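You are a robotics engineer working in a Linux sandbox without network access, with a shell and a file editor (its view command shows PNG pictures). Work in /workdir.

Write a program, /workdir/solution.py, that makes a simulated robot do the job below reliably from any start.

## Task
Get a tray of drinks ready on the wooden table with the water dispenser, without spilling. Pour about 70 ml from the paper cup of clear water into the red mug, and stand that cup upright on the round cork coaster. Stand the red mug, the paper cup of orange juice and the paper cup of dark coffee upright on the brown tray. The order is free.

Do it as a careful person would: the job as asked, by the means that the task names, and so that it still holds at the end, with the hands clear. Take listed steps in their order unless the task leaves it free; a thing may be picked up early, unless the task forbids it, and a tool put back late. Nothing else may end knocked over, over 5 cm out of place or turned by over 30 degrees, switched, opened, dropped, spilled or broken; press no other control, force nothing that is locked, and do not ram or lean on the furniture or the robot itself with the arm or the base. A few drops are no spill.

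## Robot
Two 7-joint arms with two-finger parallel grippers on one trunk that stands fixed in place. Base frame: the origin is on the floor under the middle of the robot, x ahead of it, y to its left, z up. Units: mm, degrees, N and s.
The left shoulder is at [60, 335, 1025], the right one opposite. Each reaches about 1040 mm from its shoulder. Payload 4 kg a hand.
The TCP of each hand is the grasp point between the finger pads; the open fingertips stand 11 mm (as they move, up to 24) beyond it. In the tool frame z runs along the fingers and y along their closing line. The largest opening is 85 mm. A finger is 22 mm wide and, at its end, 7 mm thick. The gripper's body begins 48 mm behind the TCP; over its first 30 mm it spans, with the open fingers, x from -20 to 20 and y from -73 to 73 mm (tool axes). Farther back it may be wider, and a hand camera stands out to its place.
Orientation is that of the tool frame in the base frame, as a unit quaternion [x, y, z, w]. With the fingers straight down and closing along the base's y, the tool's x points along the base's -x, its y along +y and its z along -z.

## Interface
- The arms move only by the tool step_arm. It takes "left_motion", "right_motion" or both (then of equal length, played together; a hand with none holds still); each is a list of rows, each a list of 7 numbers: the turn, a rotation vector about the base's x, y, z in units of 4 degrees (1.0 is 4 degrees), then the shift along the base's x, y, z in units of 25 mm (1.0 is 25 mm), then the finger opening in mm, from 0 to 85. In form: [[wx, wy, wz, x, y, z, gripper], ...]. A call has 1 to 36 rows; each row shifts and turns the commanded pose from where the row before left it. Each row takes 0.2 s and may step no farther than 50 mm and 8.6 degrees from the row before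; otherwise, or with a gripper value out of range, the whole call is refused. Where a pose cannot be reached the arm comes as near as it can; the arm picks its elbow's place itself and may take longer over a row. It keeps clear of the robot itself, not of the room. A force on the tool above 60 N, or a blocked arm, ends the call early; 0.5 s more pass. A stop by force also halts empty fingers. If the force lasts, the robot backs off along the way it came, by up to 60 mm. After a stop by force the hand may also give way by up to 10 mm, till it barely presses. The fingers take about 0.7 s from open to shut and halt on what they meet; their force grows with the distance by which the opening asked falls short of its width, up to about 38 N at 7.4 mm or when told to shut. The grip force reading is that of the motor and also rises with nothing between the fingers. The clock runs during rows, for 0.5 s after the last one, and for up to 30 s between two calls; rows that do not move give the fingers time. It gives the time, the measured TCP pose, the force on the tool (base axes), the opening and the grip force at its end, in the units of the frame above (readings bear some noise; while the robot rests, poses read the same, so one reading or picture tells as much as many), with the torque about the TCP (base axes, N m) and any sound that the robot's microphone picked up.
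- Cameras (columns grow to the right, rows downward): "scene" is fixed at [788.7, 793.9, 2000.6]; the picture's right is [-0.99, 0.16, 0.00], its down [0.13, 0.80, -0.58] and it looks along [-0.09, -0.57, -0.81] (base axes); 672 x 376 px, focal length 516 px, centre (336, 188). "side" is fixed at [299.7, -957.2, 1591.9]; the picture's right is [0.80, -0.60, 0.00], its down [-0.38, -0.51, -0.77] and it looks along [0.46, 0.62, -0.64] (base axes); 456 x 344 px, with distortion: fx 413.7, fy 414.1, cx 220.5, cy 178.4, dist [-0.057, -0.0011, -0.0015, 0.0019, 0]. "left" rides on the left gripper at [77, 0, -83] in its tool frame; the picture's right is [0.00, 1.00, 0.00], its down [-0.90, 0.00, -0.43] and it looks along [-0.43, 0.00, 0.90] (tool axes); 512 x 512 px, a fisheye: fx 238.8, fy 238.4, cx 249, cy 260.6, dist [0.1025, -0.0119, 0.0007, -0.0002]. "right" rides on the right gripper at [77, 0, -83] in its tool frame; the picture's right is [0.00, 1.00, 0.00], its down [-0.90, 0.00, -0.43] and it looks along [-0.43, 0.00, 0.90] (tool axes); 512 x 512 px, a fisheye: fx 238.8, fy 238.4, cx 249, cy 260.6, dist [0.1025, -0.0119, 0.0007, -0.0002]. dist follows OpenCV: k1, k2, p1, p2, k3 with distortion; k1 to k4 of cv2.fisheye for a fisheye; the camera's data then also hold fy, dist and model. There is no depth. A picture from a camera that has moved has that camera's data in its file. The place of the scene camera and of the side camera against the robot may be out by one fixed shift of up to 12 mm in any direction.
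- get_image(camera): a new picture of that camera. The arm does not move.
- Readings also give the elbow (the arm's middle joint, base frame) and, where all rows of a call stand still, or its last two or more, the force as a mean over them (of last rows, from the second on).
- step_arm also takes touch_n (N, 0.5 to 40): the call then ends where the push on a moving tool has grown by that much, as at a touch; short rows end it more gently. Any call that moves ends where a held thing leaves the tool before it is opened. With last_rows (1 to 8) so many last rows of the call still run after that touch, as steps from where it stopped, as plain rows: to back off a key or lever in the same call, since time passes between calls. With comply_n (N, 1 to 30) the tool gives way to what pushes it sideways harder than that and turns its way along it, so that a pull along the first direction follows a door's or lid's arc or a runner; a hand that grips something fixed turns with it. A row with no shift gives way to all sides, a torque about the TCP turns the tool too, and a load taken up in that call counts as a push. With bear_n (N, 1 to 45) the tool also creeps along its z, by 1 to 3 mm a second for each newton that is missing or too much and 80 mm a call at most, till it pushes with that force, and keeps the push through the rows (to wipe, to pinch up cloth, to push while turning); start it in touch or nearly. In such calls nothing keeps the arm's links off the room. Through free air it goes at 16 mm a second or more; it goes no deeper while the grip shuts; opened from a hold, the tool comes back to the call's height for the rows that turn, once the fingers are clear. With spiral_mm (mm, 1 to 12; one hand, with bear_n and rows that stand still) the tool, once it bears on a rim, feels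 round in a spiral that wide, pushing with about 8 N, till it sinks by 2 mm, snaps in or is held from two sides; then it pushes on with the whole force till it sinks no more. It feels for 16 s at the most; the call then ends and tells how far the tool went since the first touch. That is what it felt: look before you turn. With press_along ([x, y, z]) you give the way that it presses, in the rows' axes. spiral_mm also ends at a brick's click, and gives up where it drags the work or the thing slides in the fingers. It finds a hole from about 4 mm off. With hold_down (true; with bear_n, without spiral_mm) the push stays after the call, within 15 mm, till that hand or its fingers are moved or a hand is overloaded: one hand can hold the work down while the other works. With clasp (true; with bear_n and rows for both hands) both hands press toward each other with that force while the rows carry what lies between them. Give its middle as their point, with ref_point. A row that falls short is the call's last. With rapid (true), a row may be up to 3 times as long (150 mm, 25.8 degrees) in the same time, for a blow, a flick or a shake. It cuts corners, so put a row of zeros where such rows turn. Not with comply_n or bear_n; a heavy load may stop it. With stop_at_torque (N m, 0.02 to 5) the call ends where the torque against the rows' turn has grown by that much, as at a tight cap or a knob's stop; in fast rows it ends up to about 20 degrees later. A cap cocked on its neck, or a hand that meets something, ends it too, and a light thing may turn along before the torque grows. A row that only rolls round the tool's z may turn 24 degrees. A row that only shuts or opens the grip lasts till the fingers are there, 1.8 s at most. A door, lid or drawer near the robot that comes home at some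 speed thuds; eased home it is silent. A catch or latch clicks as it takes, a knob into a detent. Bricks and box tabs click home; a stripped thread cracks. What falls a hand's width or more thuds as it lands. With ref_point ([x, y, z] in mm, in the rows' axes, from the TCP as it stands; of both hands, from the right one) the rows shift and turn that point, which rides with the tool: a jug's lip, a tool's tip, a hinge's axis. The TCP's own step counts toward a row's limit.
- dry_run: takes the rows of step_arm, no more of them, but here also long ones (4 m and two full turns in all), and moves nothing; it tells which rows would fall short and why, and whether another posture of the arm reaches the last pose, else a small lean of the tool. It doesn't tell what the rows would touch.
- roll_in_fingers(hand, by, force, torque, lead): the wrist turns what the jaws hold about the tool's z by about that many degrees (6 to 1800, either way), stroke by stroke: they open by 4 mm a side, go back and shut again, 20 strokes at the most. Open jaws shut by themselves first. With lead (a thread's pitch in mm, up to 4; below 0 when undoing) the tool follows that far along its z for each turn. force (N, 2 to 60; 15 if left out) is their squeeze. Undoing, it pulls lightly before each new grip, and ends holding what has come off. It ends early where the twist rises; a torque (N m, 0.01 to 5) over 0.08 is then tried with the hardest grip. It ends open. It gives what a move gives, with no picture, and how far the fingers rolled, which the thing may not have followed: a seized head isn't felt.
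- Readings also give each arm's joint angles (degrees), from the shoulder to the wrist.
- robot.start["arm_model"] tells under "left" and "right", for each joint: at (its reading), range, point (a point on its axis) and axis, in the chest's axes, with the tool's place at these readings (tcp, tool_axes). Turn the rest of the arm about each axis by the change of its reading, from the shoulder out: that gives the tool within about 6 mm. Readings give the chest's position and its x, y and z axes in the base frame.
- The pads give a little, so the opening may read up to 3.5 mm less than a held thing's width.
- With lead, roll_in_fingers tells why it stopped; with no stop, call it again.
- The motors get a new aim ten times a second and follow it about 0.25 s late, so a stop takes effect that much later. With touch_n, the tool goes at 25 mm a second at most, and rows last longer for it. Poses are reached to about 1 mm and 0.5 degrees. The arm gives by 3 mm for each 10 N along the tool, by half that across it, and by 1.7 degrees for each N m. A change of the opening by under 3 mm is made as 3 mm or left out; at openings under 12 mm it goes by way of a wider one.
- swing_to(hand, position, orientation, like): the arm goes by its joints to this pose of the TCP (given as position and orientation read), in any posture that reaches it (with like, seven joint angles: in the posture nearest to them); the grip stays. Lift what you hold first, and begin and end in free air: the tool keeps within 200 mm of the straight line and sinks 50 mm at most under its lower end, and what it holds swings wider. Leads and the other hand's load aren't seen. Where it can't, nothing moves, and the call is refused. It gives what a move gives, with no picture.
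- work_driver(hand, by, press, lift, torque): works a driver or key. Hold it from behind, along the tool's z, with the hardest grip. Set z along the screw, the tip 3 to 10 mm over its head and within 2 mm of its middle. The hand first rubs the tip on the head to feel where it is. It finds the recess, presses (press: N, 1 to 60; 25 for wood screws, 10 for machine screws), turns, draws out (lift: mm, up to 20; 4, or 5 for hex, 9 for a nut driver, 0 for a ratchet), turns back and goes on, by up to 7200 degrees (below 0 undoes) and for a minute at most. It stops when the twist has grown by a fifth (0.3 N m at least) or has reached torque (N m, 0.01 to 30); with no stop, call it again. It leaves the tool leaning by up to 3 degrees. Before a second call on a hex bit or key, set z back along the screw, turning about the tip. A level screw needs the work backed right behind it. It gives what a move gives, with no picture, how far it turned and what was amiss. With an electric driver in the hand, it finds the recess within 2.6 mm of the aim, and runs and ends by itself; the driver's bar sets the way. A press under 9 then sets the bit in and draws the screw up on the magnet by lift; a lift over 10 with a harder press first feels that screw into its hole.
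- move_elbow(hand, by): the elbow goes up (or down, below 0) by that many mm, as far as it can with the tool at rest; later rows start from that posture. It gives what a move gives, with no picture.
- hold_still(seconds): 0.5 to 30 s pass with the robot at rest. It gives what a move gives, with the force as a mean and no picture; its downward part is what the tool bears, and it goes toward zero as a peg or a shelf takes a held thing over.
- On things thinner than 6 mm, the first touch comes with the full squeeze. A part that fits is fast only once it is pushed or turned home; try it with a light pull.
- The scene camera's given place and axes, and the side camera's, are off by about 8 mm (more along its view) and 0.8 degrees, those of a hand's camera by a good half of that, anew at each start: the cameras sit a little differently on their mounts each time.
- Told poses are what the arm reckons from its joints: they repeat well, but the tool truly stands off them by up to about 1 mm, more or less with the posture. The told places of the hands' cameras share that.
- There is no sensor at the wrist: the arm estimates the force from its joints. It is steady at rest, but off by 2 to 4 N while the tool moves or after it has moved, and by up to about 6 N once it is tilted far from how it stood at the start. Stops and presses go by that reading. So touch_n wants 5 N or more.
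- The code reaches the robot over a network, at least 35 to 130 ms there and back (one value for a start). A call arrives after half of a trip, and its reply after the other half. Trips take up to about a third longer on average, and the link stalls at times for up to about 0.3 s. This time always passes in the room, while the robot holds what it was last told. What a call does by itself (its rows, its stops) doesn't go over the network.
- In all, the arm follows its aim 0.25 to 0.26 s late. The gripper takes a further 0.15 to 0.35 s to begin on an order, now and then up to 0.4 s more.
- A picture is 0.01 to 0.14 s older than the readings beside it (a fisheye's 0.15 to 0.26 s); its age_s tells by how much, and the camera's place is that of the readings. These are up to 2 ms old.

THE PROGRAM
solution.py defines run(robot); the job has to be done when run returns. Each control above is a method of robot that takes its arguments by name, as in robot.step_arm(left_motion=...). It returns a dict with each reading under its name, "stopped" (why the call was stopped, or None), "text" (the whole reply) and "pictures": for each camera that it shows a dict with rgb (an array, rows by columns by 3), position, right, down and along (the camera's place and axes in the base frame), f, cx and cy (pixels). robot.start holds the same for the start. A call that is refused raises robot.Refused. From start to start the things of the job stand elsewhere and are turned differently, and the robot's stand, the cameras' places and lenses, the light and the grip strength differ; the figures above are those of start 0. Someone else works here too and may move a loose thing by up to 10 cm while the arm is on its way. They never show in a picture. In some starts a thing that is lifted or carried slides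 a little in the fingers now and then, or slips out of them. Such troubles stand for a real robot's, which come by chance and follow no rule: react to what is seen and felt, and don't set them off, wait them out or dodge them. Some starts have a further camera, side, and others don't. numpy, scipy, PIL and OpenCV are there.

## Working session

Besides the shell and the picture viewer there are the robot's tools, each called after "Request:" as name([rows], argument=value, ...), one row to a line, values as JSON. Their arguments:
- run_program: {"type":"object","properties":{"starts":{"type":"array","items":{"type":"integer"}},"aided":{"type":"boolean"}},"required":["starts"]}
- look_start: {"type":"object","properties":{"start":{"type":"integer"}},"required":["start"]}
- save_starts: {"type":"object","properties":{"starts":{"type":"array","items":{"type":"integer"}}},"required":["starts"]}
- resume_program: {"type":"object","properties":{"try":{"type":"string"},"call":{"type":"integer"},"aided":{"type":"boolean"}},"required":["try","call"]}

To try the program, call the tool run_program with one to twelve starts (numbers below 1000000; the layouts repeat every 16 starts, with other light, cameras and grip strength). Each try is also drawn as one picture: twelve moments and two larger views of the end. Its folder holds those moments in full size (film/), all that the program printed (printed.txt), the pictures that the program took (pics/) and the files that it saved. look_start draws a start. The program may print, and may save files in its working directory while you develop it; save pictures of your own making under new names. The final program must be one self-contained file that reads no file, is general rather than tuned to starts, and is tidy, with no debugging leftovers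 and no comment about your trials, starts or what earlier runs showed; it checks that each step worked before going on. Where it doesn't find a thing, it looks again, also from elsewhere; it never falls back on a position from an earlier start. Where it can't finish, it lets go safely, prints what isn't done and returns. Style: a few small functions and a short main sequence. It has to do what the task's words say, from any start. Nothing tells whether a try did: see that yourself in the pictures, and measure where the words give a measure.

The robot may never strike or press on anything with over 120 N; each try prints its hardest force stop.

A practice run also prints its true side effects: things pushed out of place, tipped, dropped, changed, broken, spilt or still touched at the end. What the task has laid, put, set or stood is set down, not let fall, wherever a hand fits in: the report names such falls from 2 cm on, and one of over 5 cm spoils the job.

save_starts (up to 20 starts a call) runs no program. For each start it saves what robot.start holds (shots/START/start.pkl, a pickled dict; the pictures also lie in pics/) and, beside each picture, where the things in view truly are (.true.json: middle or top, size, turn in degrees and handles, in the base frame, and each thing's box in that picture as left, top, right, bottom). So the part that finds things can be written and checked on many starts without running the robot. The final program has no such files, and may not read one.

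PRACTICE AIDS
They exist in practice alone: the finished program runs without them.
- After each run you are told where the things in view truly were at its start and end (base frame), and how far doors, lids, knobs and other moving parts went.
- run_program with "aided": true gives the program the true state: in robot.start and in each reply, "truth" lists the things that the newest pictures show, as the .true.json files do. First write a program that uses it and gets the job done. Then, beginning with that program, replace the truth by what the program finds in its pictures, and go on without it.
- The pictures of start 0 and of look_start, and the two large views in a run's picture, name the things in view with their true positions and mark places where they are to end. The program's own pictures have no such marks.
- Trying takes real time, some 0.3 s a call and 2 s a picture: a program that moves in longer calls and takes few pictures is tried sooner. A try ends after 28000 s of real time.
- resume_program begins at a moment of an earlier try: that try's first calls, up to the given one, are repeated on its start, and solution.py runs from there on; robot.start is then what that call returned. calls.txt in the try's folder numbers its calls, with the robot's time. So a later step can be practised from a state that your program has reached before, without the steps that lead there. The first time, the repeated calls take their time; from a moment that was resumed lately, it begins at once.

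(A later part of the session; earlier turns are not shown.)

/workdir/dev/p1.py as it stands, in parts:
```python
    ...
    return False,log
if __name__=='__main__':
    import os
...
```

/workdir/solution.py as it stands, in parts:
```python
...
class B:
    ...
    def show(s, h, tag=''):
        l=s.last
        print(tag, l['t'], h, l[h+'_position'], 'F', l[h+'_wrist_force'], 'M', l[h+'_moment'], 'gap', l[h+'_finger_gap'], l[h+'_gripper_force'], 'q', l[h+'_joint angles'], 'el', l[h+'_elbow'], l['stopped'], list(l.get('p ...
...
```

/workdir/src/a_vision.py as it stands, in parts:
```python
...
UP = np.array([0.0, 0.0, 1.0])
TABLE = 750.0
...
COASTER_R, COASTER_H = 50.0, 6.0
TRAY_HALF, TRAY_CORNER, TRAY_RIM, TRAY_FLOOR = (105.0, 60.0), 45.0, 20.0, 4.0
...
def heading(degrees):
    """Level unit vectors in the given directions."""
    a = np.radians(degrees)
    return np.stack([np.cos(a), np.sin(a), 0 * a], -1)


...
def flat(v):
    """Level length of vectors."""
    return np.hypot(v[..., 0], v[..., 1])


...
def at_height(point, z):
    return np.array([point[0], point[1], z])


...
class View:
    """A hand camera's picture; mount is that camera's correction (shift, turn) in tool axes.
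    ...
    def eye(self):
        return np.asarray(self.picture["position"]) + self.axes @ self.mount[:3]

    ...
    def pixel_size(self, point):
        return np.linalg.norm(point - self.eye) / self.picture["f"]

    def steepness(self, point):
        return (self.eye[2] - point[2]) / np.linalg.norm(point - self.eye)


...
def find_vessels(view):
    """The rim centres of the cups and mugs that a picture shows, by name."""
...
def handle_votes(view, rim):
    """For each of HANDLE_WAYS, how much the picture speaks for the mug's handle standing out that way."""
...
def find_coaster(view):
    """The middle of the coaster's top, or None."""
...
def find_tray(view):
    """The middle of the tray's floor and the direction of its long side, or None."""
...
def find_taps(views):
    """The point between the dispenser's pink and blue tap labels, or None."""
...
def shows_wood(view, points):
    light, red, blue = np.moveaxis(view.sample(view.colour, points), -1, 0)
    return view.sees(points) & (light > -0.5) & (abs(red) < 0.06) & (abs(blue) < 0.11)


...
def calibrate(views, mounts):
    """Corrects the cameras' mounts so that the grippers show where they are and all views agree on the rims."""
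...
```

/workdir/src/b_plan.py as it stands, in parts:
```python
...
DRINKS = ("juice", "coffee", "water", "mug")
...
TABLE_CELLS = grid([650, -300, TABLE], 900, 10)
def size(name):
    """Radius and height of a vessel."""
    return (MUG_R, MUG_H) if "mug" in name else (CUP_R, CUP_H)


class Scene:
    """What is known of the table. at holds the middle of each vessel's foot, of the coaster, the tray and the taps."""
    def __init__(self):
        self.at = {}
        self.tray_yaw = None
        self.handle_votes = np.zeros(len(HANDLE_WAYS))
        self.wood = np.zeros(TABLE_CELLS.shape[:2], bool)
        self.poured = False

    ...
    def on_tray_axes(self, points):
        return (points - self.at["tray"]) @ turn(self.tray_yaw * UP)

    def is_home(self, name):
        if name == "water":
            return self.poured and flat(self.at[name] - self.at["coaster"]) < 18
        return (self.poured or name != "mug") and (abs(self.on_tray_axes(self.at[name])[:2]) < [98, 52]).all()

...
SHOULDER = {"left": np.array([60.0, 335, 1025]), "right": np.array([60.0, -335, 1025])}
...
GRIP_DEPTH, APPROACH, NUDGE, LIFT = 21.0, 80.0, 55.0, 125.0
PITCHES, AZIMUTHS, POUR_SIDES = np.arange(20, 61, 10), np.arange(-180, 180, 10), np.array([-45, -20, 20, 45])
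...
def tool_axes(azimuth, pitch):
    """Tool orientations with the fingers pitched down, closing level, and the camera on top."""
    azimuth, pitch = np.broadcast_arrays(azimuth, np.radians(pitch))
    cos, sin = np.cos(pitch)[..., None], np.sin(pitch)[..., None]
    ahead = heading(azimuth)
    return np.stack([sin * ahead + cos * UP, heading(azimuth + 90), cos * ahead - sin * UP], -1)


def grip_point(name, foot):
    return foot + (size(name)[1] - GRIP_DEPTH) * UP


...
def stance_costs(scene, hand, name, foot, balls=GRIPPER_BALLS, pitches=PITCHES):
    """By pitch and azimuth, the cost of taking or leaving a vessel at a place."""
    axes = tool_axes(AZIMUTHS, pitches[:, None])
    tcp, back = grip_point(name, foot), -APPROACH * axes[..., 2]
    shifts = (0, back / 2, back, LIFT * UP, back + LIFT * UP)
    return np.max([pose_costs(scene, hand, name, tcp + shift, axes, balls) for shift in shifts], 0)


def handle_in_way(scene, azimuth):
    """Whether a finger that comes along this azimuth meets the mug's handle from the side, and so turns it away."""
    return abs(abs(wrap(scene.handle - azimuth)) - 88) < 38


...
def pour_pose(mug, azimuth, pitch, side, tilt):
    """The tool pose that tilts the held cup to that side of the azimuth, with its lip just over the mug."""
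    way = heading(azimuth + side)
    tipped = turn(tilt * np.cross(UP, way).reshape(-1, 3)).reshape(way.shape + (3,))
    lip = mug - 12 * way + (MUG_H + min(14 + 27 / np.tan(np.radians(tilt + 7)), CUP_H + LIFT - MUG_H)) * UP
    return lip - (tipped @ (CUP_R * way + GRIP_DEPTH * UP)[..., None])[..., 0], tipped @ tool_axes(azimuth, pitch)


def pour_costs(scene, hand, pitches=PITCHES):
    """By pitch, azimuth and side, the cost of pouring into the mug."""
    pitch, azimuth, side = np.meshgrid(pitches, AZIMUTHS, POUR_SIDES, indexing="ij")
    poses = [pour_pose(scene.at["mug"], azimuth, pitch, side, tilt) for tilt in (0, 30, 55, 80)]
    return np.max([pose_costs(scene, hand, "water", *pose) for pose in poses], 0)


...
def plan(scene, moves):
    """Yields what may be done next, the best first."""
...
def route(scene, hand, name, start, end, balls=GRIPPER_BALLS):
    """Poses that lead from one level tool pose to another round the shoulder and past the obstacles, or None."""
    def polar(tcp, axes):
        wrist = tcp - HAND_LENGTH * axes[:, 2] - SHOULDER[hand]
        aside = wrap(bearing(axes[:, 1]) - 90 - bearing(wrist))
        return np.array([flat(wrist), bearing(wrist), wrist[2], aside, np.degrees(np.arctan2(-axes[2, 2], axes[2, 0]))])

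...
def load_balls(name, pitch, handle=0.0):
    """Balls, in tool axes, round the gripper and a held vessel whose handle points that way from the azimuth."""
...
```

```bash
cd /workdir && cat > src/c_robot.py <<'E'


# ---------------------------------------------------------------- moving the arms

OPEN = 85.0
GRIP = {"mug": 66.0, "water": 58.0, "juice": 58.0, "coffee": 58.0}
POSTURE = [0, 20, 0, 100, 0, 20, 0]


class Setback(Exception):
    """A step did not work out."""


class Arms:
    def __init__(self, robot):
        self.robot, self.reading = robot, robot.start
        self.opening = {hand: OPEN for hand in SHOULDER}
        self.mounts = {hand: np.zeros(6) for hand in SHOULDER}

    def pose(self, hand):
        return np.array(self.reading[hand + "_position"]), Rotation.from_quat(self.reading[hand + "_orientation"]).as_matrix()

    def motion(self, hand, points, turns):
        spins = (turns[1:] * turns[:-1].inv()).as_rotvec(degrees=True)
        return {hand + "_motion": [[*spin / 4, *shift / 25, self.opening[hand]] for spin, shift in zip(spins, np.diff(points, axis=0))]}

    def through(self, hand, poses):
        points, axes = zip(self.pose(hand), *poses)
        return np.array(points), Rotation.from_matrix(axes)

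    def reaches(self, hand, poses):
        return "every row is in reach" in self.robot.dry_run(**self.motion(hand, *self.through(hand, poses)))["text"]

    def follow(self, hand, poses, pace=1.0, **options):
        """Moves through poses, starting and stopping softly. Tells whether the last one was reached."""
        points, turns = self.through(hand, poses)
        lengths = np.linalg.norm(np.diff(points, axis=0), axis=1)
        angles = np.degrees((turns[1:] * turns[:-1].inv()).magnitude())
        effort = np.cumsum([0, *np.maximum(lengths / 45, angles / 7.5) + 1e-6])
        rows = max(1.5 * effort[-1] / pace, 0.7 * np.sqrt(lengths.sum()), 2)
        parts = int(np.ceil(rows / 36))
        share = np.linspace(0, 1, int(np.ceil(rows / parts)) + 1)
        for part in range(parts):
            at = np.minimum((part + share ** 2 * (3 - 2 * share)) / parts, 1) * effort[-1]
            between = np.column_stack([np.interp(at, effort, column) for column in points.T])
            self.reading = self.robot.step_arm(**self.motion(hand, between, Slerp(effort, turns)(at)), **options)
            if self.reading["stopped"]:
                return False
        return np.linalg.norm(self.pose(hand)[0] - points[-1]) < 8

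    def go(self, hand, poses, pace=1.0):
        if poses is None or not self.follow(hand, poses, pace):
            raise Setback(f"the {hand} hand did not get through")

    def swing(self, hand, tcp, axes, posture):
        self.reading = self.robot.swing_to(hand=hand, position=tcp.tolist(), like=posture,
                                           orientation=Rotation.from_matrix(axes).as_quat().tolist())

    def grip(self, hand, opening):
        self.opening[hand] = opening
        self.reading = self.robot.step_arm(**{hand + "_motion": [[0, 0, 0, 0, 0, 0, opening]]})

    def wait(self, seconds):
        self.reading = self.robot.hold_still(seconds=seconds)

    def view(self, hand):
        self.wait(0.5)
        return View(self.robot.get_image(camera=hand)["pictures"][hand], *self.pose(hand), self.mounts[hand])


def outward(hand):
    return 1 if hand == "left" else -1


def lookout(hand, azimuth):
    return SHOULDER[hand] + 370 * heading(0.6 * azimuth) + 215 * UP, tool_axes(azimuth, 50)


def resting(hand):
    azimuth = 70 * outward(hand)
    return SHOULDER[hand] + 560 * heading(azimuth) + 70 * UP, tool_axes(azimuth, 40)


def settle(arms, hand):
    """Brings an arm, from near its resting place, to rest there with the elbow up."""
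    arms.swing(hand, *resting(hand), [-70, *POSTURE[1:]])


def rest(arms, scene, hand):
    if np.linalg.norm(arms.pose(hand)[0] - resting(hand)[0]) > 20:
        arms.follow(hand, route(scene, hand, None, arms.pose(hand), resting(hand)))
        settle(arms, hand)


# ---------------------------------------------------------------- looking

def note(scene, view, held=None):
    """Enters what a picture shows into the scene. Gives the names of the things that it shows."""
    seen = {"coaster": find_coaster(view)}
    seen["tray"], yaw = find_tray(view) or (None, None)
    seen = {name: place for name, place in seen.items() if place is not None}
    rims = {name: rim for name, rim in find_vessels(view).items() if name != held}
    for name, rim in rims.items():
        top = scene.support(rim) + size(name)[1]
        rims[name] = view.eye + (rim - view.eye) * (top - view.eye[2]) / (rim[2] - view.eye[2])
        seen[name] = rims[name] - size(name)[1] * UP
    for name, place in seen.items():
        doubt = 3 * view.pixel_size(place) / view.steepness(place)
        moved = flat(place - scene.at.get(name, place)) > 3 + doubt + scene.doubt.get(name, 0)
        if moved or doubt < scene.doubt.get(name, np.inf) + 0.5:
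            scene.at[name], scene.doubt[name] = place, doubt
            scene.tray_yaw = yaw if name == "tray" else scene.tray_yaw
        if name == "mug":
            scene.handle_votes = scene.handle_votes * (0 if moved else 0.5) + handle_votes(view, rims[name])
    scene.wood |= shows_wood(view, TABLE_CELLS)
    return set(seen)


def survey(arms):
    """Looks over the table from above with both hands, and calibrates their cameras."""
    for hand in SHOULDER:
        arms.go(hand, [(lookout(hand, 0)[0], arms.pose(hand)[1])])
        arms.swing(hand, *lookout(hand, 0), [0, -10, 0, 95, 0, 55, 0])
    views = []
    for hand, azimuths in (("left", (0, -40)), ("right", (0, 40, -55))):
        for azimuth in azimuths:
            arms.go(hand, [lookout(hand, azimuth)])
            views.append(arms.view(hand))
        arms.go(hand, [lookout(hand, 55 * outward(hand))])
        settle(arms, hand)
    calibrate(views, list(arms.mounts.values()))
    scene = Scene()
    scene.at["taps"] = find_taps(views)
    for view in views:
        note(scene, view)
    return scene


# ---------------------------------------------------------------- handling

def stance(name, foot, azimuth, pitch):
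    """The tool poses at a vessel: high before it, low before it, round it, and with it lifted."""
    axes, tcp = tool_axes(azimuth, pitch), grip_point(name, foot)
    before = tcp - APPROACH * axes[:, 2]
    return [(point, axes) for point in (at_height(before, tcp[2] + LIFT), before, tcp, tcp + LIFT * UP)]


def way_to_place(scene, job, start, place, balls):
    """The route of a held vessel to over a place, and the stance there; None if there is none."""
    costs = stance_costs(scene, job.hand, job.name, place, balls, np.array([job.pitch]))[0]
    for i in np.argsort(costs)[:min(4, np.isfinite(costs).sum())]:
        poses = stance(job.name, place, AZIMUTHS[i], job.pitch)
        path = route(scene, job.hand, job.name, start, poses[3], balls)
        if path:
            yield path, poses


def way_to_mug(scene, job, start, balls):
    costs = pour_costs(scene, job.hand, np.array([job.pitch]))[0]
    for i in np.argsort(costs, axis=None)[:min(6, np.isfinite(costs).sum())]:
        azimuth, side = AZIMUTHS[i // len(POUR_SIDES)], POUR_SIDES[i % len(POUR_SIDES)]
        path = route(scene, job.hand, job.name, start, pour_pose(scene.at["mug"], azimuth, job.pitch, side, 0), balls)
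        if path:
            yield path, azimuth, side


def pours(scene, job):
    return job.name == "water" and not scene.poured and flat(job.place - scene.at["coaster"]) < 1


def can_do(arms, scene, job):
    """Whether the arm can follow a job from where it is to the end."""
    high, _, around, lifted = stance(job.name, scene.at[job.name], job.azimuth, job.pitch)
    path = route(scene, job.hand, None, arms.pose(job.hand), high)
    if not path:
        return False
    poses, balls = [*path[1::2], around, lifted], load_balls(job.name, job.pitch, scene.handle - job.azimuth)
    if pours(scene, job):
        for path, azimuth, side in way_to_mug(scene, job, lifted, balls):
            poses += path[1::2] + [pour_pose(scene.at["mug"], azimuth, job.pitch, side, tilt) for tilt in (40, 80, 40, 0)]
            break
        else:
            return False
    for path, (high, _, around, _) in way_to_place(scene, job, poses[-1], job.place, balls):
        return arms.reaches(job.hand, [*poses, *path[1::2], around, high])
    return False


def take(arms, scene, job):
    """Goes to a vessel, looking at it on the way, and lifts it. Gives up if it stands elsewhere than planned."""
    hand, name, planned = job.hand, job.name, scene.at[job.name]
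    poses = lambda: stance(name, scene.at[name], job.azimuth, job.pitch)
    arms.go(hand, route(scene, hand, None, arms.pose(hand), poses()[0]))
    for step in (1, 2):
        seen = note(scene, arms.view(hand))
        if name not in seen or flat(scene.at[name] - planned) > 15:
            raise Setback(f"the {name} is not where it was")
        if step == 2 and name == "mug" and handle_in_way(scene, job.azimuth):
            arms.go(hand, [(poses()[2][0] - NUDGE * heading(job.azimuth), poses()[2][1])], 0.5)
        arms.go(hand, [poses()[step]], 0.3 if step == 2 else 1)
    note(scene, arms.view(hand))
    arms.go(hand, [poses()[2]])
    arms.grip(hand, GRIP[name])
    arms.view(hand)
    arms.go(hand, [poses()[3]])
    arms.view(hand)


def pour(arms, scene, job, balls):
    hand = job.hand
    path, azimuth, side = next(way_to_mug(scene, job, arms.pose(hand), balls))
    arms.go(hand, path)
    arms.view(hand)
    tilted = lambda start, end: [pour_pose(scene.at["mug"], azimuth, job.pitch, side, tilt) for tilt in np.linspace(start, end, 9)[1:]]
    for tilt in (54, 60):
        arms.go(hand, tilted(0, 35), 0.6)
        arms.go(hand, tilted(35, tilt), 0.2)
        arms.view(hand)
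        arms.wait(2)
        arms.view(hand)
        arms.go(hand, tilted(tilt, 0), 0.6)
        arms.wait(1)
        arms.view(hand)
    scene.poured = True


def put(arms, scene, job, balls):
    hand, name = job.hand, job.name
    path, (high, low, around, _) = next(way_to_place(scene, job, arms.pose(hand), job.place, balls))
    arms.go(hand, path)
    arms.view(hand)
    arms.go(hand, [around], 0.5)
    arms.view(hand)
    arms.grip(hand, OPEN)
    scene.at[name], scene.doubt[name] = job.place, 5
    scene.handle_votes = scene.handle_votes * (name != "mug")
    arms.go(hand, [low])
    note(scene, arms.view(hand))
    arms.go(hand, [high])
    note(scene, arms.view(hand))


def run(robot):
    arms = Arms(robot)
    scene = survey(arms)
    moves = Counter()
    for _ in range(14):
        if all(scene.is_home(name) for name in DRINKS):
            break
        job = next(job for job in plan(scene, moves) if can_do(arms, scene, job))
        rest(arms, scene, "left" if job.hand == "right" else "right")
        try:
            take(arms, scene, job)
        except Setback as e:
            print(e)
            tcp, axes = arms.pose(job.hand)
            arms.go(job.hand, [(at_height(tcp, TABLE + 200), axes)])
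            continue
        balls = load_balls(job.name, job.pitch, scene.handle - job.azimuth)
        if pours(scene, job):
            pour(arms, scene, job, balls)
        put(arms, scene, job, balls)
        moves[job.name] += 1
    for hand in SHOULDER:
        rest(arms, scene, hand)
E
python3 - <<'E'
s=open('/workdir/src/b_plan.py').read()
s=s.replace("        self.at = {}\n","        self.at, self.doubt = {}, {}\n")
s=s.replace("    def is_home(self, name):",'''    def support(self, point):
        """The height of what a vessel at that point stands on."""
        if "coaster" in self.at and flat(point - self.at["coaster"]) < COASTER_R:
            return TABLE + COASTER_H
        on_tray = "tray" in self.at and (abs(self.on_tray_axes(point)[:2]) < np.add(TRAY_HALF, TRAY_CORNER)).all()
        return TABLE + TRAY_FLOOR * on_tray

    def is_home(self, name):''')
open('/workdir/src/b_plan.py','w').write(s)
E
cat > dev/hook.py <<'E'


# ======== dev hook
import pickle as _pk, traceback as _tb, sys as _sys, time as _tm
_LOG=[]; _TXT=[]
np.set_printoptions(precision=1,suppress=True,linewidth=250)
class _Proxy:
    def __init__(s,r): s._r=r; s.start=r.start; s.Refused=r.Refused; s.last=r.start; s.n=0
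    def __getattr__(s,k):
        f=getattr(s._r,k)
        def g(**kw):
            fr=_sys._getframe(1); st=[]
            while fr and len(st)<5: st.append('%s:%d'%(fr.f_code.co_name,fr.f_lineno)); fr=fr.f_back
            s.n+=1
            try: r=f(**kw)
            except Exception as e: _TXT.append('%d REFUSED %s %s'%(s.n,k,e)); raise
            if k=='get_image':
                p=r['pictures'][kw['camera']]
                _LOG.append(dict(n=s.n,cam=kw['camera'],pic=dict(p),last={a:b for a,b in s.last.items() if a not in('pictures','arm_model')},truth=r.get('truth'),stack=st))
                _TXT.append('%d pic %s %s'%(s.n,kw['camera'],st[1:3]))
            elif k=='dry_run': _TXT.append('%d dry %s'%(s.n,r['text'][:300].replace('\n',' ')))
            else:
                s.last=r; h=kw.get('hand') or ('left' if 'left_motion' in kw else 'right' if 'right_motion' in kw else None)
                if h: _TXT.append('%d %.1f %s %s %s F%s gap %s/%s q%s %s %s'%(s.n,r['t'],k,h,r[h+'_position'],r[h+'_wrist_force'],r[h+'_finger_gap'],r[h+'_gripper_force'],np.round(r[h+'_joint angles']).astype(int).tolist(),r['stopped'] or '',[x for x in st if x[:3] not in('fol','go:')][:2]))
                ex=[l for l in r['text'].split('\n') if l and not l.startswith(('t:','left_','right_','chest'))]
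                if ex and h: _TXT.append('     ! '+' / '.join(ex)[:300])
            return r
        return g
def _wrap(name,show):
    f=globals().get(name)
    if f is None: return
    def g(*a,**k):
        r=f(*a,**k); t=show(r,*a,**k)
        if t: _TXT.append('  > '+t)
        return r
    globals()[name]=g
_wrap('can_do',lambda r,arms,scene,job:'can_do %s %s'%(r,tuple(job)))
_wrap('note',lambda r,scene,*a,**k:'note '+' '.join('%s%s'%(n,scene.at[n].round(1)) for n in sorted(r))+' handle %d'%scene.handle)
_wrap('calibrate',lambda r,v,m:_LOG.append(dict(mounts=[x.copy() for x in m])))
for _n in ('water_depth','held_offset','held_rim','mug_depth'): _wrap(_n,lambda r,*a,_n=_n,**k:'%s %s'%(_n,r))
_run=run; _print=print
def print(*a): _TXT.append('  PRINT '+' '.join(map(str,a))); _print(*a)
def run(robot):
    try: _run(_Proxy(robot))
    except Exception: _TXT.append(_tb.format_exc()); _print(_tb.format_exc()[-500:])
    open('log.txt','w').write('\n'.join(_TXT)); _pk.dump(_LOG,open('log.pkl','wb'))
E
cat > build.sh <<'E'
#!/bin/bash
cd /workdir; cat src/a_vision.py src/b_plan.py src/c_robot.py > solution.py
[ "$1" = final ] || cat dev/hook.py $2 >> solution.py
python3 -c "import ast;ast.parse(open('solution.py').read())"; wc -l solution.py
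E
chmod +x build.sh; ./build.sh dev; df -h /workdir | tail -1
```

```text
848 solution.py
/dev/vda        252G  1.8G   80G   3% /
```

Request:
run_program(starts=[0], aided=true)

```text
start 0: the program ran to its end; ended at 3 s after 1 calls; force stops 0; side effects: none; picture: runs/006_start0/film.png
truly, at the start (base frame, mm): paper cup middle [908.0, 17.0, 790.0], turned -60.0 degrees; mug middle [780.0, -55.0, 797.0], turned 4.0 degrees; coaster top [729.0, 84.0, 756.0], turned -154.0 degrees; tray top [844.0, -590.0, 754.0], turned -29.0 degrees; paper cup middle [691.0, 304.0, 790.0], turned -19.0 degrees; paper cup middle [932.0, 214.0, 790.0], turned 147.0 degrees
truly, at the end (base frame, mm): paper cup middle [908.0, 17.0, 790.0], turned -60.0 degrees; mug middle [780.0, -55.0, 797.0], turned 4.0 degrees; coaster top [729.0, 84.0, 756.0], turned -154.0 degrees; tray top [844.0, -590.0, 754.0], turned -29.0 degrees; paper cup middle [691.0, 304.0, 790.0], turned -19.0 degrees; paper cup middle [932.0, 214.0, 790.0], turned 147.0 degrees
95, 0, 55, 0])
    ~~~~~~~~~~^^^^^^^^^^^^^^^^^^^^^^^^^^^^^^^^^^^^^^^^^^^^^^^^^^^^
  File "solution.py", line 594, in swing
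    orientation=Rotation.from_matrix(axes).as_quat().tolist())
                ~~~~~~~~~~~~~~~~~~~~^^^^^^
  File "scipy/spatial/transform/_rotation.pyx", line 1143, in scipy.spatial.transform._rotation.Rotation.from_matrix
ValueError: Non-positive determinant (left-handed or null coordinate frame) in rotation matrix 0: [[ 0.8  0.   0.6]
 [ 0.   1.   0. ]
 [ 0.6  0.  -0.8]].
```

```bash
cd /workdir && sed -i 's/heading(azimuth + 90)/heading(azimuth - 90)/; s/bearing(axes\[:, 1\]) - 90/bearing(axes[:, 1]) + 90/' src/b_plan.py && ./build.sh dev
```

```text
848 solution.py
```

Request:
run_program(starts=[0], aided=true)

```text
start 0: the program ran to its end; ended at 266 s after 179 calls; force stops 0; side effects: none; picture: runs/007_start0/film.png
truly, at the start (base frame, mm): paper cup middle [908.0, 17.0, 790.0], turned -60.0 degrees; mug middle [780.0, -55.0, 797.0], turned 4.0 degrees; coaster top [729.0, 84.0, 756.0], turned -154.0 degrees; tray top [844.0, -590.0, 754.0], turned -29.0 degrees; paper cup middle [691.0, 304.0, 790.0], turned -19.0 degrees; paper cup middle [932.0, 214.0, 790.0], turned 147.0 degrees
truly, at the end (base frame, mm): paper cup middle [908.0, 17.0, 790.0], turned -60.0 degrees; mug middle [708.0, -6.0, 797.0], turned 7.0 degrees; coaster top [729.0, 84.0, 756.0], turned -154.0 degrees; tray top [844.0, -590.0, 754.0], turned -29.0 degrees; paper cup middle [932.0, -597.0, 794.0], turned -89.0 degrees; paper cup middle [825.0, -620.0, 794.0], turned 87.0 degrees
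truly, parts that move: cold tap lever turns from 0 (shut) to 13 (open) degrees: -0 at the start, -0 to -0 on the way, -0 at the end; dispenser power switch turns from -12 (shut) to 12 (open) degrees: -12 at the start, -12 to -12 on the way, -12 at the end; dispenser heat switch turns from -12 (shut) to 12 (open) degrees: -12 at the start, -12 to -12 on the way, -12 at the end; hot tap lever turns from 0 (shut) to 13 (open) degrees: -0 at the start, -0 to -0 on the way, -0 at the end
the mug is not where it was
the mug is not where it was
the mug is not where it was
the mug is not where it was
the mug is not where it was
the mug is not where it was
the mug is not where it was
the mug is not where it was
the mug is not where it was
the mug is not where it was
the mug is not where it was
```

```bash
cd /workdir && cut -c1-230 runs/007_start0/log.txt | grep -v hold_still | sed -n 1,135p
```

```text
1 2.8 step_arm left [429.7, 334.9, 1239.6] F[1.3, 0.4, -0.3] gap 85.2/0.1 q[-23, 12, -32, 58, 7, 111, 174]  ['survey:659', 'run:782']
     ! left joints allow a turn about the tool's z of: [0.0, -360.0]
2 12.2 swing_to left [430.0, 335.4, 1240.5] F[-0.5, 1.2, 0.5] gap 85.2/0.0 q[-2, -19, 0, 99, -2, 60, 3]  ['swing:593', 'survey:660']
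3 14.7 step_arm right [429.8, -335.2, 1240.4] F[1.0, 0.5, 0.4] gap 85.2/0.1 q[-34, 16, -51, 58, 13, 112, 169]  ['survey:659', 'run:782']
     ! right joints allow a turn about the tool's z of: [360.0, -20.0]
4 23.9 swing_to right [429.8, -334.6, 1239.9] F[2.4, 3.1, -0.6] gap 85.2/0.0 q[-1, -19, 1, 99, -1, 60, 2]  ['swing:593', 'survey:660']
5 24.9 step_arm left [430.0, 334.3, 1239.3] F[-1.0, 0.9, 1.0] gap 85.2/0.1 q[-2, -19, 0, 99, -1, 60, 2]  ['survey:664', 'run:782']
     ! left joints allow a turn about the tool's z of: [240.0, -240.0]
7 pic left ['survey:665', 'run:782']
8 28.5 step_arm left [398.9, 184.7, 1240.4] F[-0.9, 0.7, 0.6] gap 85.2/0.1 q[18, -17, 8, 98, -18, 65, 33]  ['survey:664', 'run:782']
     ! left joints allow a turn about the tool's z of: [220.0, -230.0]
10 pic left ['survey:665', 'run:782']
11 34.0 step_arm left [369.9, 537.0, 1240.6] F[0.7, 0.2, 1.1] gap 85.2/0.1 q[-32, -16, -12, 96, 20, 66, -38]  ['survey:666', 'run:782']
     ! left joints allow a turn about the tool's z of: [230.0, -220.0]
12 37.5 swing_to left [251.0, 861.4, 1094.9] F[1.9, 0.9, 0.0] gap 85.2/0.1 q[-76, 7, -7, 111, 2, 12, -2]  ['swing:593', 'settle:623']
13 38.5 step_arm right [430.9, -335.1, 1239.7] F[1.7, 2.9, -1.8] gap 85.2/0.0 q[-1, -19, 0, 100, -1, 60, 1]  ['survey:664', 'run:782']
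     ! right joints allow a turn about the tool's z of: [240.0, -240.0]
15 pic right ['survey:665', 'run:782']
16 42.1 step_arm right [397.6, -184.8, 1240.5] F[1.3, 0.8, 0.6] gap 85.2/0.0 q[19, -18, 8, 98, -18, 65, 32]  ['survey:664', 'run:782']
     ! right joints allow a turn about the tool's z of: [230.0, -220.0]
18 pic right ['survey:665', 'run:782']
19 47.6 step_arm right [370.7, -536.3, 1240.3] F[0.9, 0.5, -0.9] gap 85.2/0.1 q[-31, -15, -12, 96, 21, 67, -39]  ['survey:664', 'run:782']
     ! right joints allow a turn about the tool's z of: [220.0, -230.0]
21 pic right ['survey:665', 'run:782']
22 49.8 step_arm right [370.6, -536.3, 1240.3] F[0.7, 0.5, -1.0] gap 85.2/0.1 q[-31, -15, -12, 96, 21, 67, -39]  ['survey:666', 'run:782']
     ! right joints allow a turn about the tool's z of: [220.0, -230.0]
23 53.3 swing_to right [251.4, -861.3, 1095.2] F[1.3, 0.9, 0.4] gap 85.2/0.0 q[-76, 7, -6, 111, 2, 12, -2]  ['swing:593', 'settle:623']
  > note coaster[728.   84.4 756. ] coffee[931.3 213.7 750. ] juice[691.  303.6 750. ] mug[762.8 -56.4 750. ] other mug[1152.2  249.5  750. ] water[907.4  16.9 750. ] handle 4
  > note coaster[727.9  84.5 756. ] coffee[930.2 214.1 750. ] juice[691.  303.6 750. ] mug[762.4 -55.4 750. ] other mug[1152.2  249.5  750. ] tray[ 842.1 -585.3  754. ] water[907.  18. 750.] handle 4
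  > note coaster[727.9  84.5 756. ] coffee[930.2 214.1 750. ] juice[691.  303.6 750. ] mug[763.6 -55.6 750. ] tray[ 842.8 -587.8  754. ] water[907.  18. 750.] handle 4
  > note coaster[727.9  84.5 756. ] coffee[930.2 214.1 750. ] juice[691.  303.6 750. ] mug[762.2 -54.9 750. ] other mug[1152.2  249.5  750. ] tray[ 842.8 -587.8  754. ] water[906.6  17.4 750. ] handle 4
  > note tray[ 843.5 -589.   754. ] handle 4
24 dry every row is in reach
  > can_do True (np.float64(1.9086519719696668), 'right', 'juice', np.int64(30), np.int64(50), array([ 932.6, -597.2,  754. ]))
25 62.4 step_arm right [760.1, -424.0, 1006.4] F[0.7, 1.1, -0.9] gap 85.2/0.1 q[-14, 31, -6, 100, 7, -6, -2]  ['take:730', 'run:790']
     ! right joints allow a turn about the tool's z of: [350.0, -350.0]
26 67.8 step_arm right [646.4, 250.5, 933.8] F[2.0, 1.2, 0.2] gap 85.2/0.0 q[36, 51, -11, 81, 10, -11, 1]  ['take:730', 'run:790']
     ! right joints allow a turn about the tool's z of: [350.0, -340.0]
28 pic right ['take:732', 'run:790']
  > note coffee[932.2 213.8 750. ] juice[691.6 304.1 750. ] handle 4
29 71.2 step_arm right [647.5, 251.0, 849.1] F[2.1, 1.4, 0.1] gap 85.2/0.0 q[37, 59, -9, 82, 10, -20, 2]  ['take:737', 'run:790']
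     ! right joints allow a turn about the tool's z of: [350.0, -340.0]
31 pic right ['take:732', 'run:790']
  > note juice[691.9 304.4 750. ] handle 4
32 74.8 step_arm right [691.2, 304.5, 808.6] F[0.8, 1.5, -0.3] gap 85.2/0.1 q[38, 70, -11, 62, 12, -11, 2]  ['take:737', 'run:790']
     ! right joints allow a turn about the tool's z of: [350.0, -340.0]
34 pic right ['take:738', 'run:790']
  > note  handle 4
35 77.1 step_arm right [692.3, 304.6, 808.8] F[0.9, 1.4, -0.4] gap 85.2/0.1 q[38, 70, -10, 62, 11, -11, 1]  ['take:739', 'run:790']
     ! right joints allow a turn about the tool's z of: [350.0, -340.0]
36 78.6 step_arm right [692.1, 304.8, 809.3] F[0.8, 2.1, 1.1] gap 59.1/3.1 q[38, 70, -10, 62, 11, -11, 1]  ['grip:598', 'take:740']
     ! right joints allow a turn about the tool's z of: [350.0, -340.0]
38 pic right ['take:741', 'run:790']
39 82.0 step_arm right [692.5, 303.6, 933.7] F[2.9, 2.1, -2.7] gap 59.1/2.7 q[38, 59, -12, 62, 11, 0, 1]  ['take:742', 'run:790']
     ! right joints allow a turn about the tool's z of: [360.0, -240.0]
41 pic right ['take:743', 'run:790']
42 90.3 step_arm right [932.1, -596.9, 938.6] F[1.5, 1.7, -1.8] gap 59.1/2.3 q[-13, 60, 8, 57, -5, 4, -2]  ['put:767', 'run:799']
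     ! right joints allow a turn about the tool's z of: [230.0, -240.0]
44 pic right ['put:768', 'run:799']
45 93.9 step_arm right [932.8, -597.7, 813.5] F[0.6, 2.1, -1.2] gap 59.1/2.8 q[-13, 71, 6, 57, -5, -8, -3]  ['put:769', 'run:799']
     ! right joints allow a turn about the tool's z of: [340.0, -360.0]
47 pic right ['put:770', 'run:799']
48 96.7 step_arm right [932.8, -597.7, 813.5] F[0.4, 2.0, -0.5] gap 84.8/0.1 q[-13, 71, 6, 57, -5, -8, -3]  ['grip:598', 'put:771']
     ! right joints allow a turn about the tool's z of: [340.0, -360.0]
49 98.7 step_arm right [868.2, -573.1, 852.0] F[1.6, 1.7, -0.5] gap 84.8/0.1 q[-12, 60, 6, 78, -5, -17, -2]  ['put:774', 'run:799']
     ! right joints allow a turn about the tool's z of: [340.0, -350.0]
51 pic right ['put:775', 'run:799']
  > note juice[ 932.1 -596.6  754. ] handle 4
52 102.0 step_arm right [867.1, -573.3, 938.6] F[1.1, 1.1, -1.4] gap 84.8/0.1 q[-12, 51, 7, 77, -5, -8, -2]  ['put:776', 'run:799']
     ! right joints allow a turn about the tool's z of: [340.0, -350.0]
54 pic right ['put:777', 'run:799']
  > note juice[ 932.1 -596.6  754. ] handle 4
55 dry every row is in reach
  > can_do True (np.float64(40.31335964888972), 'left', 'coffee', np.int64(40), np.int64(-10), array([750., 250., 750.]))
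56 110.1 step_arm right [251.3, -861.0, 1095.0] F[1.2, 0.1, 0.7] gap 84.8/0.0 q[-71, 7, 0, 112, -2, 12, 2]  ['rest:628', 'run:788']
     ! right joints allow a turn about the tool's z of: [240.0, -240.0]
57 111.2 swing_to right [251.7, -860.9, 1095.1] F[1.1, -0.2, 1.0] gap 84.8/0.0 q[-75, 7, -5, 111, 1, 12, -1]  ['swing:593', 'settle:623']
58 118.3 step_arm left [872.2, 224.5, 933.8] F[0.0, 0.5, 0.8] gap 85.2/0.0 q[2, 49, -8, 73, 11, 8, -5]  ['take:730', 'run:790']
     ! left joints allow a turn about the tool's z of: [230.0, -240.0]
60 pic left ['take:732', 'run:790']
  > note coffee[931.6 213.4 750. ] other mug[1151.   249.7  750. ] water[907.7  16.3 750. ] handle 4
61 121.5 step_arm left [870.7, 223.9, 860.0] F[-0.5, 1.4, 1.6] gap 85.2/0.1 q[4, 55, -5, 76, 11, -1, -6]  ['take:737', 'run:790']
     ! left joints allow a turn about the tool's z of: [350.0, -350.0]
63 pic left ['take:732', 'run:790']
  > note coffee[931.3 213.7 750. ] water[907.5  17.  750. ] handle 4
64 125.2 step_arm left [931.2, 213.1, 808.8] F[-1.0, 0.4, -0.3] gap 85.2/0.0 q[4, 67, -6, 59, 11, 5, -5]  ['take:737', 'run:790']
     ! left joints allow a turn about the tool's z of: [230.0, -240.0]
66 pic left ['take:738', 'run:790']
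  > note  handle 4
67 127.5 step_arm left [932.3, 213.7, 809.7] F[-0.4, 1.6, 0.8] gap 85.2/0.1 q[4, 67, -6, 58, 12, 5, -4]  ['take:739', 'run:790']
     ! left joints allow a turn about the tool's z of: [230.0, -240.0]
68 128.8 step_arm left [932.5, 213.8, 810.8] F[-1.0, 0.8, 2.9] gap 59.5/4.0 q[4, 67, -6, 58, 12, 5, -4]  ['grip:598', 'take:740']
     ! left joints allow a turn about the tool's z of: [230.0, -240.0]
70 pic left ['take:741', 'run:790']
71 132.2 step_arm left [930.7, 213.7, 933.2] F[-0.5, 0.0, -0.9] gap 59.1/3.4 q[2, 58, -12, 56, 18, 18, -9]  ['take:742', 'run:790']
     ! left joints allow a turn about the tool's z of: [210.0, -220.0]
73 pic left ['take:743', 'run:790']
74 136.0 step_arm left [749.9, 249.8, 934.0] F[-0.4, 1.7, -0.2] gap 59.1/3.1 q[1, 36, -5, 102, 17, -8, -11]  ['put:767', 'run:799']
     ! left joints allow a turn about the tool's z of: [350.0, -350.0]
76 pic left ['put:768', 'run:799']
77 139.5 step_arm left [750.7, 249.5, 811.0] F[1.7, 0.4, 3.4] gap 59.1/3.7 q[6, 50, 2, 104, 12, -25, -8]  ['put:769', 'run:799']
     ! left joints allow a turn about the tool's z of: [320.0, -320.0]
79 pic left ['put:770', 'run:799']
80 141.9 step_arm left [750.0, 249.9, 809.3] F[0.3, 0.5, 1.6] gap 85.2/0.0 q[7, 50, 2, 104, 11, -25, -8]  ['grip:598', 'put:771']
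     ! left joints allow a turn about the tool's z of: [320.0, -320.0]
81 143.9 step_arm left [689.9, 260.9, 860.6] F[0.7, 1.1, 0.9] gap 85.2/0.0 q[5, 40, 2, 116, 13, -27, -8]  ['put:774', 'run:799']
     ! left joints allow a turn about the tool's z of: [330.0, -330.0]
83 pic left ['put:775', 'run:799']
  > note coaster[728.2  85.1 756. ] coffee[751.5 249.1 750. ] handle 4
84 147.2 step_arm left [689.6, 260.7, 935.2] F[0.1, 1.6, -0.2] gap 85.2/0.0 q[2, 30, -3, 114, 16, -14, -10]  ['put:776', 'run:799']
     ! left joints allow a turn about the tool's z of: [310.0, -330.0]
86 pic left ['put:777', 'run:799']
  > note coaster[728.6  84.2 756. ] coffee[751.5 249.1 750. ] mug[761.6 -57.7 750. ] handle 4
87 dry every row is in reach
  > can_do True (np.float64(1.5905177146570275), 'right', 'coffee', np.int64(40), np.int64(40), array([ 826. , -620.4,  754. ]))
88 154.9 step_arm left [250.9, 861.4, 1094.1] F[1.4, 1.7, -0.9] gap 85.2/0.1 q[-81, 7, -12, 111, 8, 12, -7]  ['rest:628', 'run:788']
     ! left joints allow a turn about the tool's z of: [240.0, -240.0]
89 156.1 swing_to left [251.8, 861.2, 1095.6] F[0.7, 0.8, -0.7] gap 85.2/0.0 q[-78, 7, -8, 111, 6, 12, -6]  ['swing:593', 'settle:623']
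90 161.4 step_arm right [763.0, -454.4, 1006.7] F[1.7, 0.0, 0.2] gap 84.8/0.1 q[-11, 31, -2, 93, 10, 6, -9]  ['take:730', 'run:790']
     ! right joints allow a turn about the tool's z of: [240.0, -240.0]
91 166.8 step_arm right [704.6, 209.5, 933.1] F[2.7, 0.6, -0.7] gap 84.8/0.0 q[37, 52, -5, 67, 18, 12, -14]  ['take:730', 'run:790']
     ! right joints allow a turn about the tool's z of: [230.0, -230.0]
93 pic right ['take:732', 'run:790']
  > note coffee[751.5 249.1 750. ] water[907.5  17.  750. ] handle 4
94 170.2 step_arm right [704.6, 209.8, 860.0] F[3.1, 0.7, 1.4] gap 84.8/0.1 q[38, 58, -2, 70, 17, 2, -16]  ['take:737', 'run:790']
     ! right joints allow a turn about the tool's z of: [250.0, -250.0]
96 pic right ['take:732', 'run:790']
  > note coffee[752.6 249.7 750. ] handle 4
97 174.2 step_arm right [752.1, 249.2, 809.0] F[0.2, 1.5, 1.7] gap 84.8/0.0 q[38, 70, -5, 51, 18, 9, -13]  ['take:737', 'run:790']
     ! right joints allow a turn about the tool's z of: [220.0, -220.0]
99 pic right ['take:738', 'run:790']
  > note  handle 4
100 176.4 step_arm right [753.2, 250.4, 808.6] F[0.5, 1.0, 0.8] gap 84.8/0.0 q[38, 70, -5, 50, 17, 10, -14]  ['take:739', 'run:790']
     ! right joints allow a turn about the tool's z of: [220.0, -220.0]
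101 177.8 step_arm right [753.4, 250.2, 810.7] F[0.6, 1.1, 1.8] gap 59.1/3.8 q[38, 70, -5, 50, 17, 10, -14]  ['grip:598', 'take:740']
```

View /workdir/runs/007_start0/film.png

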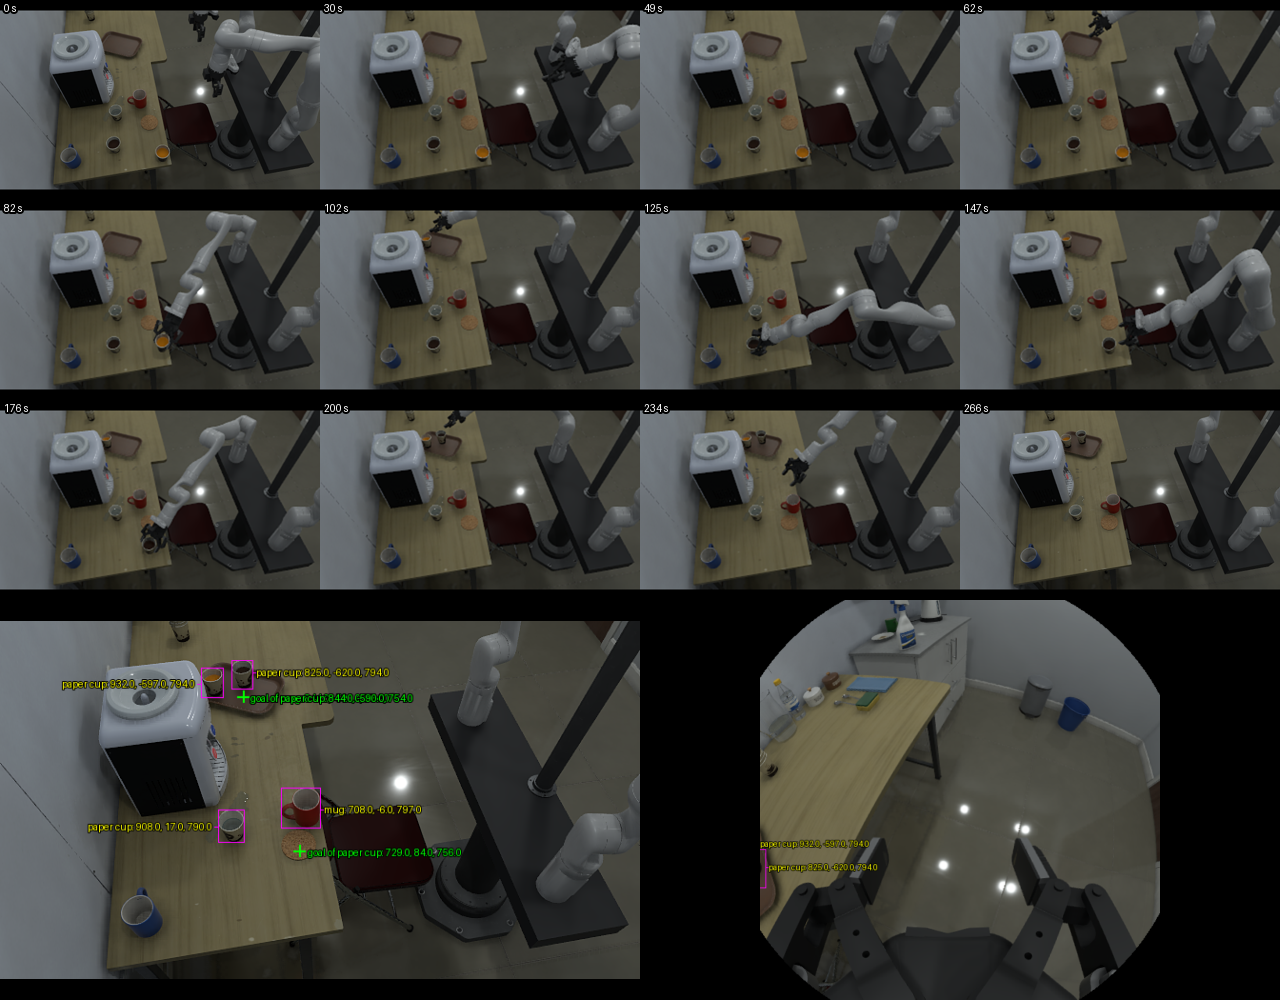

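```bash
cd /workdir && sed -i "s/if l and not l.startswith(('t:','left_','right_','chest'))\]/if l and not l.startswith(('t:','left_','right_','chest')) and 'joints allow' not in l]/" dev/hook.py && cat > dev/lg.py <<'E'
import sys,pickle,glob; sys.path[:0]=['dev','src']
import numpy as np
exec(open('/workdir/src/a_vision.py').read()+open('/workdir/src/b_plan.py').read())
np.set_printoptions(precision=1,suppress=True,linewidth=250)
def load(run):
    L=pickle.load(open(f'/workdir/runs/{run}/log.pkl','rb')); m=[e for e in L if 'mounts' in e]
    mounts=dict(zip(('left','right'),m[-1]['mounts'])) if m else {'left':np.zeros(6),'right':np.zeros(6)}
    return [e for e in L if 'pic' in e],mounts
def view(e,mounts):
    h=e['cam']; return View(e['pic'],np.array(e['last'][h+'_position']),Rotation.from_quat(e['last'][h+'_orientation']).as_matrix(),mounts[h])
def montage(es,cols=5,size=380,crop=None,out='/workdir/dev/v.png'):
    ims=[]
    for e in es:
        im=(255*(e['pic']['rgb'][:,:,::-1]/255)**.8*1.15).clip(0,255).astype(np.uint8)
        if crop: im=im[crop[1]:crop[3],crop[0]:crop[2]]
        im=cv2.resize(im,(size,size*im.shape[0]//im.shape[1]),interpolation=cv2.INTER_AREA if size<im.shape[1] else cv2.INTER_CUBIC); im=cv2.copyMakeBorder(im,0,max(0,(size if not crop else 0)-im.shape[0]),0,0,0)
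        cv2.putText(im,'%s %d %s'%(e.get('run',''),e['n'],[s for s in e['stack'] if s[:4]!='view'][0]),(3,14),0,.5,(0,255,255)); ims.append(im)
    ims+=[ims[0]*0]*(-len(ims)%cols)
    cv2.imwrite(out,np.vstack([np.hstack(ims[j:j+cols]) for j in range(0,len(ims),cols)]))
if __name__=='__main__':
    E,m=load(sys.argv[1]); ns=list(map(int,sys.argv[2:])); montage([e for e in E if e['n'] in ns])
E
python3 - <<'E'
import sys; sys.path[:0]=['/workdir/dev']
from lg import *
E,m=load('007_start0')
for e in E: print(e['n'],e['last']['t'],[(t['centre'][:2]) for t in e['truth'] if t['name']=='mug'],end='; ')
montage([e for e in E if e['n'] in (28,31,34,38,41,44,47,51,54,66,76,112,115,122,125,126,127,128)][:15])
E
grep -v 'hold_still\|joints allow' runs/007_start0/log.txt | cut -c1-200 | sed -n '/^119 /,/^132 /p'
```

```text
7 26.0 [[780.0, -55.0]]; 10 29.6 [[780.0, -55.0]]; 15 39.6 [[780.0, -55.0]]; 18 43.1 [[780.0, -55.0]]; 21 48.7 [[780.0, -55.0]]; 28 68.9 [[780.0, -55.0]]; 31 72.2 [[780.0, -55.0]]; 34 75.9 [[780.0, -55.0]]; 38 79.7 [[780.0, -55.0]]; 41 83.0 [[780.0, -55.0]]; 44 91.4 [[780.0, -55.0]]; 47 95.0 [[780.0, -55.0]]; 51 99.8 [[780.0, -55.0]]; 54 103.1 [[780.0, -55.0]]; 60 119.4 [[780.0, -55.0], [1150.0, 232.0]]; 63 122.6 [[780.0, -55.0], [1150.0, 232.0]]; 66 126.3 [[780.0, -55.0], [1150.0, 232.0]]; 70 129.9 [[780.0, -55.0], [1150.0, 232.0]]; 73 133.3 [[780.0, -55.0], [1150.0, 232.0]]; 76 137.1 [[780.0, -55.0], [1150.0, 232.0]]; 79 140.6 [[780.0, -55.0], [1150.0, 232.0]]; 83 145.0 [[780.0, -55.0]]; 86 148.3 [[780.0, -55.0]]; 93 167.9 [[780.0, -55.0]]; 96 171.3 [[780.0, -55.0]]; 99 175.2 [[780.0, -55.0], [1150.0, 232.0]]; 103 178.9 [[780.0, -55.0], [1150.0, 232.0]]; 106 182.2 [[780.0, -55.0], [1150.0, 232.0]]; 109 190.0 [[780.0, -55.0]]; 112 193.6 [[780.0, -55.0]]; 116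 197.9 [[780.0, -55.0]]; 119 201.2 [[780.0, -55.0]]; 123 207.8 [[780.0, -55.0]]; 126 211.2 [[708.0, -6.0]]; 131 216.5 [[708.0, -6.0]]; 136 221.0 [[708.0, -6.0]]; 141 225.4 [[708.0, -6.0]]; 146 229.9 [[708.0, -6.0]]; 151 234.4 [[708.0, -6.0]]; 156 238.8 [[708.0, -6.0]]; 161 243.2 [[708.0, -6.0]]; 166 247.5 [[708.0, -6.0]]; 171 251.8 [[708.0, -6.0]]; 176 256.2 [[708.0, -6.0]]; 119 pic right ['put:777', 'run:799']
  > note coffee[ 825.5 -620.   754. ] juice[ 932.1 -596.6  754. ] handle 4
120 dry every row is in reach
  > can_do True (np.float64(48.452555576615225), 'right', 'mug', np.int64(40), np.int64(20), array([ 750., -200.,  750.]))
121 206.7 step_arm right [703.5, -78.1, 949.0] F[1.5, 1.5, -1.6] gap 84.8/0.1 q[26, 34, 6, 102, 13, -6, -16]  ['take:730', 'run:790']
123 pic right ['take:732', 'run:790']
  > note coaster[729.4  83.9 756. ] mug[762.9 -55.6 750. ] water[907.5  17.  750. ] handle 4
124 210.1 step_arm right [704.9, -76.4, 875.5] F[1.2, 0.6, 0.0] gap 84.8/0.1 q[30, 42, 11, 104, 14, -17, -20]  ['take:737', 'run:790']
126 pic right ['take:732', 'run:790']
  > note coaster[729.8  84.4 756. ] water[907.5  17.  750. ] handle 4
  PRINT the mug is not where it was
127 213.5 step_arm right [705.3, -77.3, 949.7] F[3.0, 1.4, -1.3] gap 84.8/0.0 q[26, 34, 6, 101, 17, -5, -20]  ['run:794', 'run:846']
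128 dry every row is in reach
  > can_do True (np.float64(48.453545225107995), 'right', 'mug', np.int64(40), np.int64(20), array([ 750., -200.,  750.]))
129 215.5 step_arm right [705.0, -76.0, 948.1] F[2.4, 1.4, -1.4] gap 84.8/0.0 q[26, 34, 6, 102, 17, -7, -20]  ['take:730', 'run:790']
131 pic right ['take:732', 'run:790']
  > note coaster[729.8  84.4 756. ] water[907.5  17.  750. ] handle 4
  PRINT the mug is not where it was
132 217.9 step_arm right [705.1, -76.1, 949.5] F[2.7, 1.6, -1.7] gap 84.8/0.0 q[26, 34, 6, 102, 17, -7, -20]  ['run:794', 'run:846']
```

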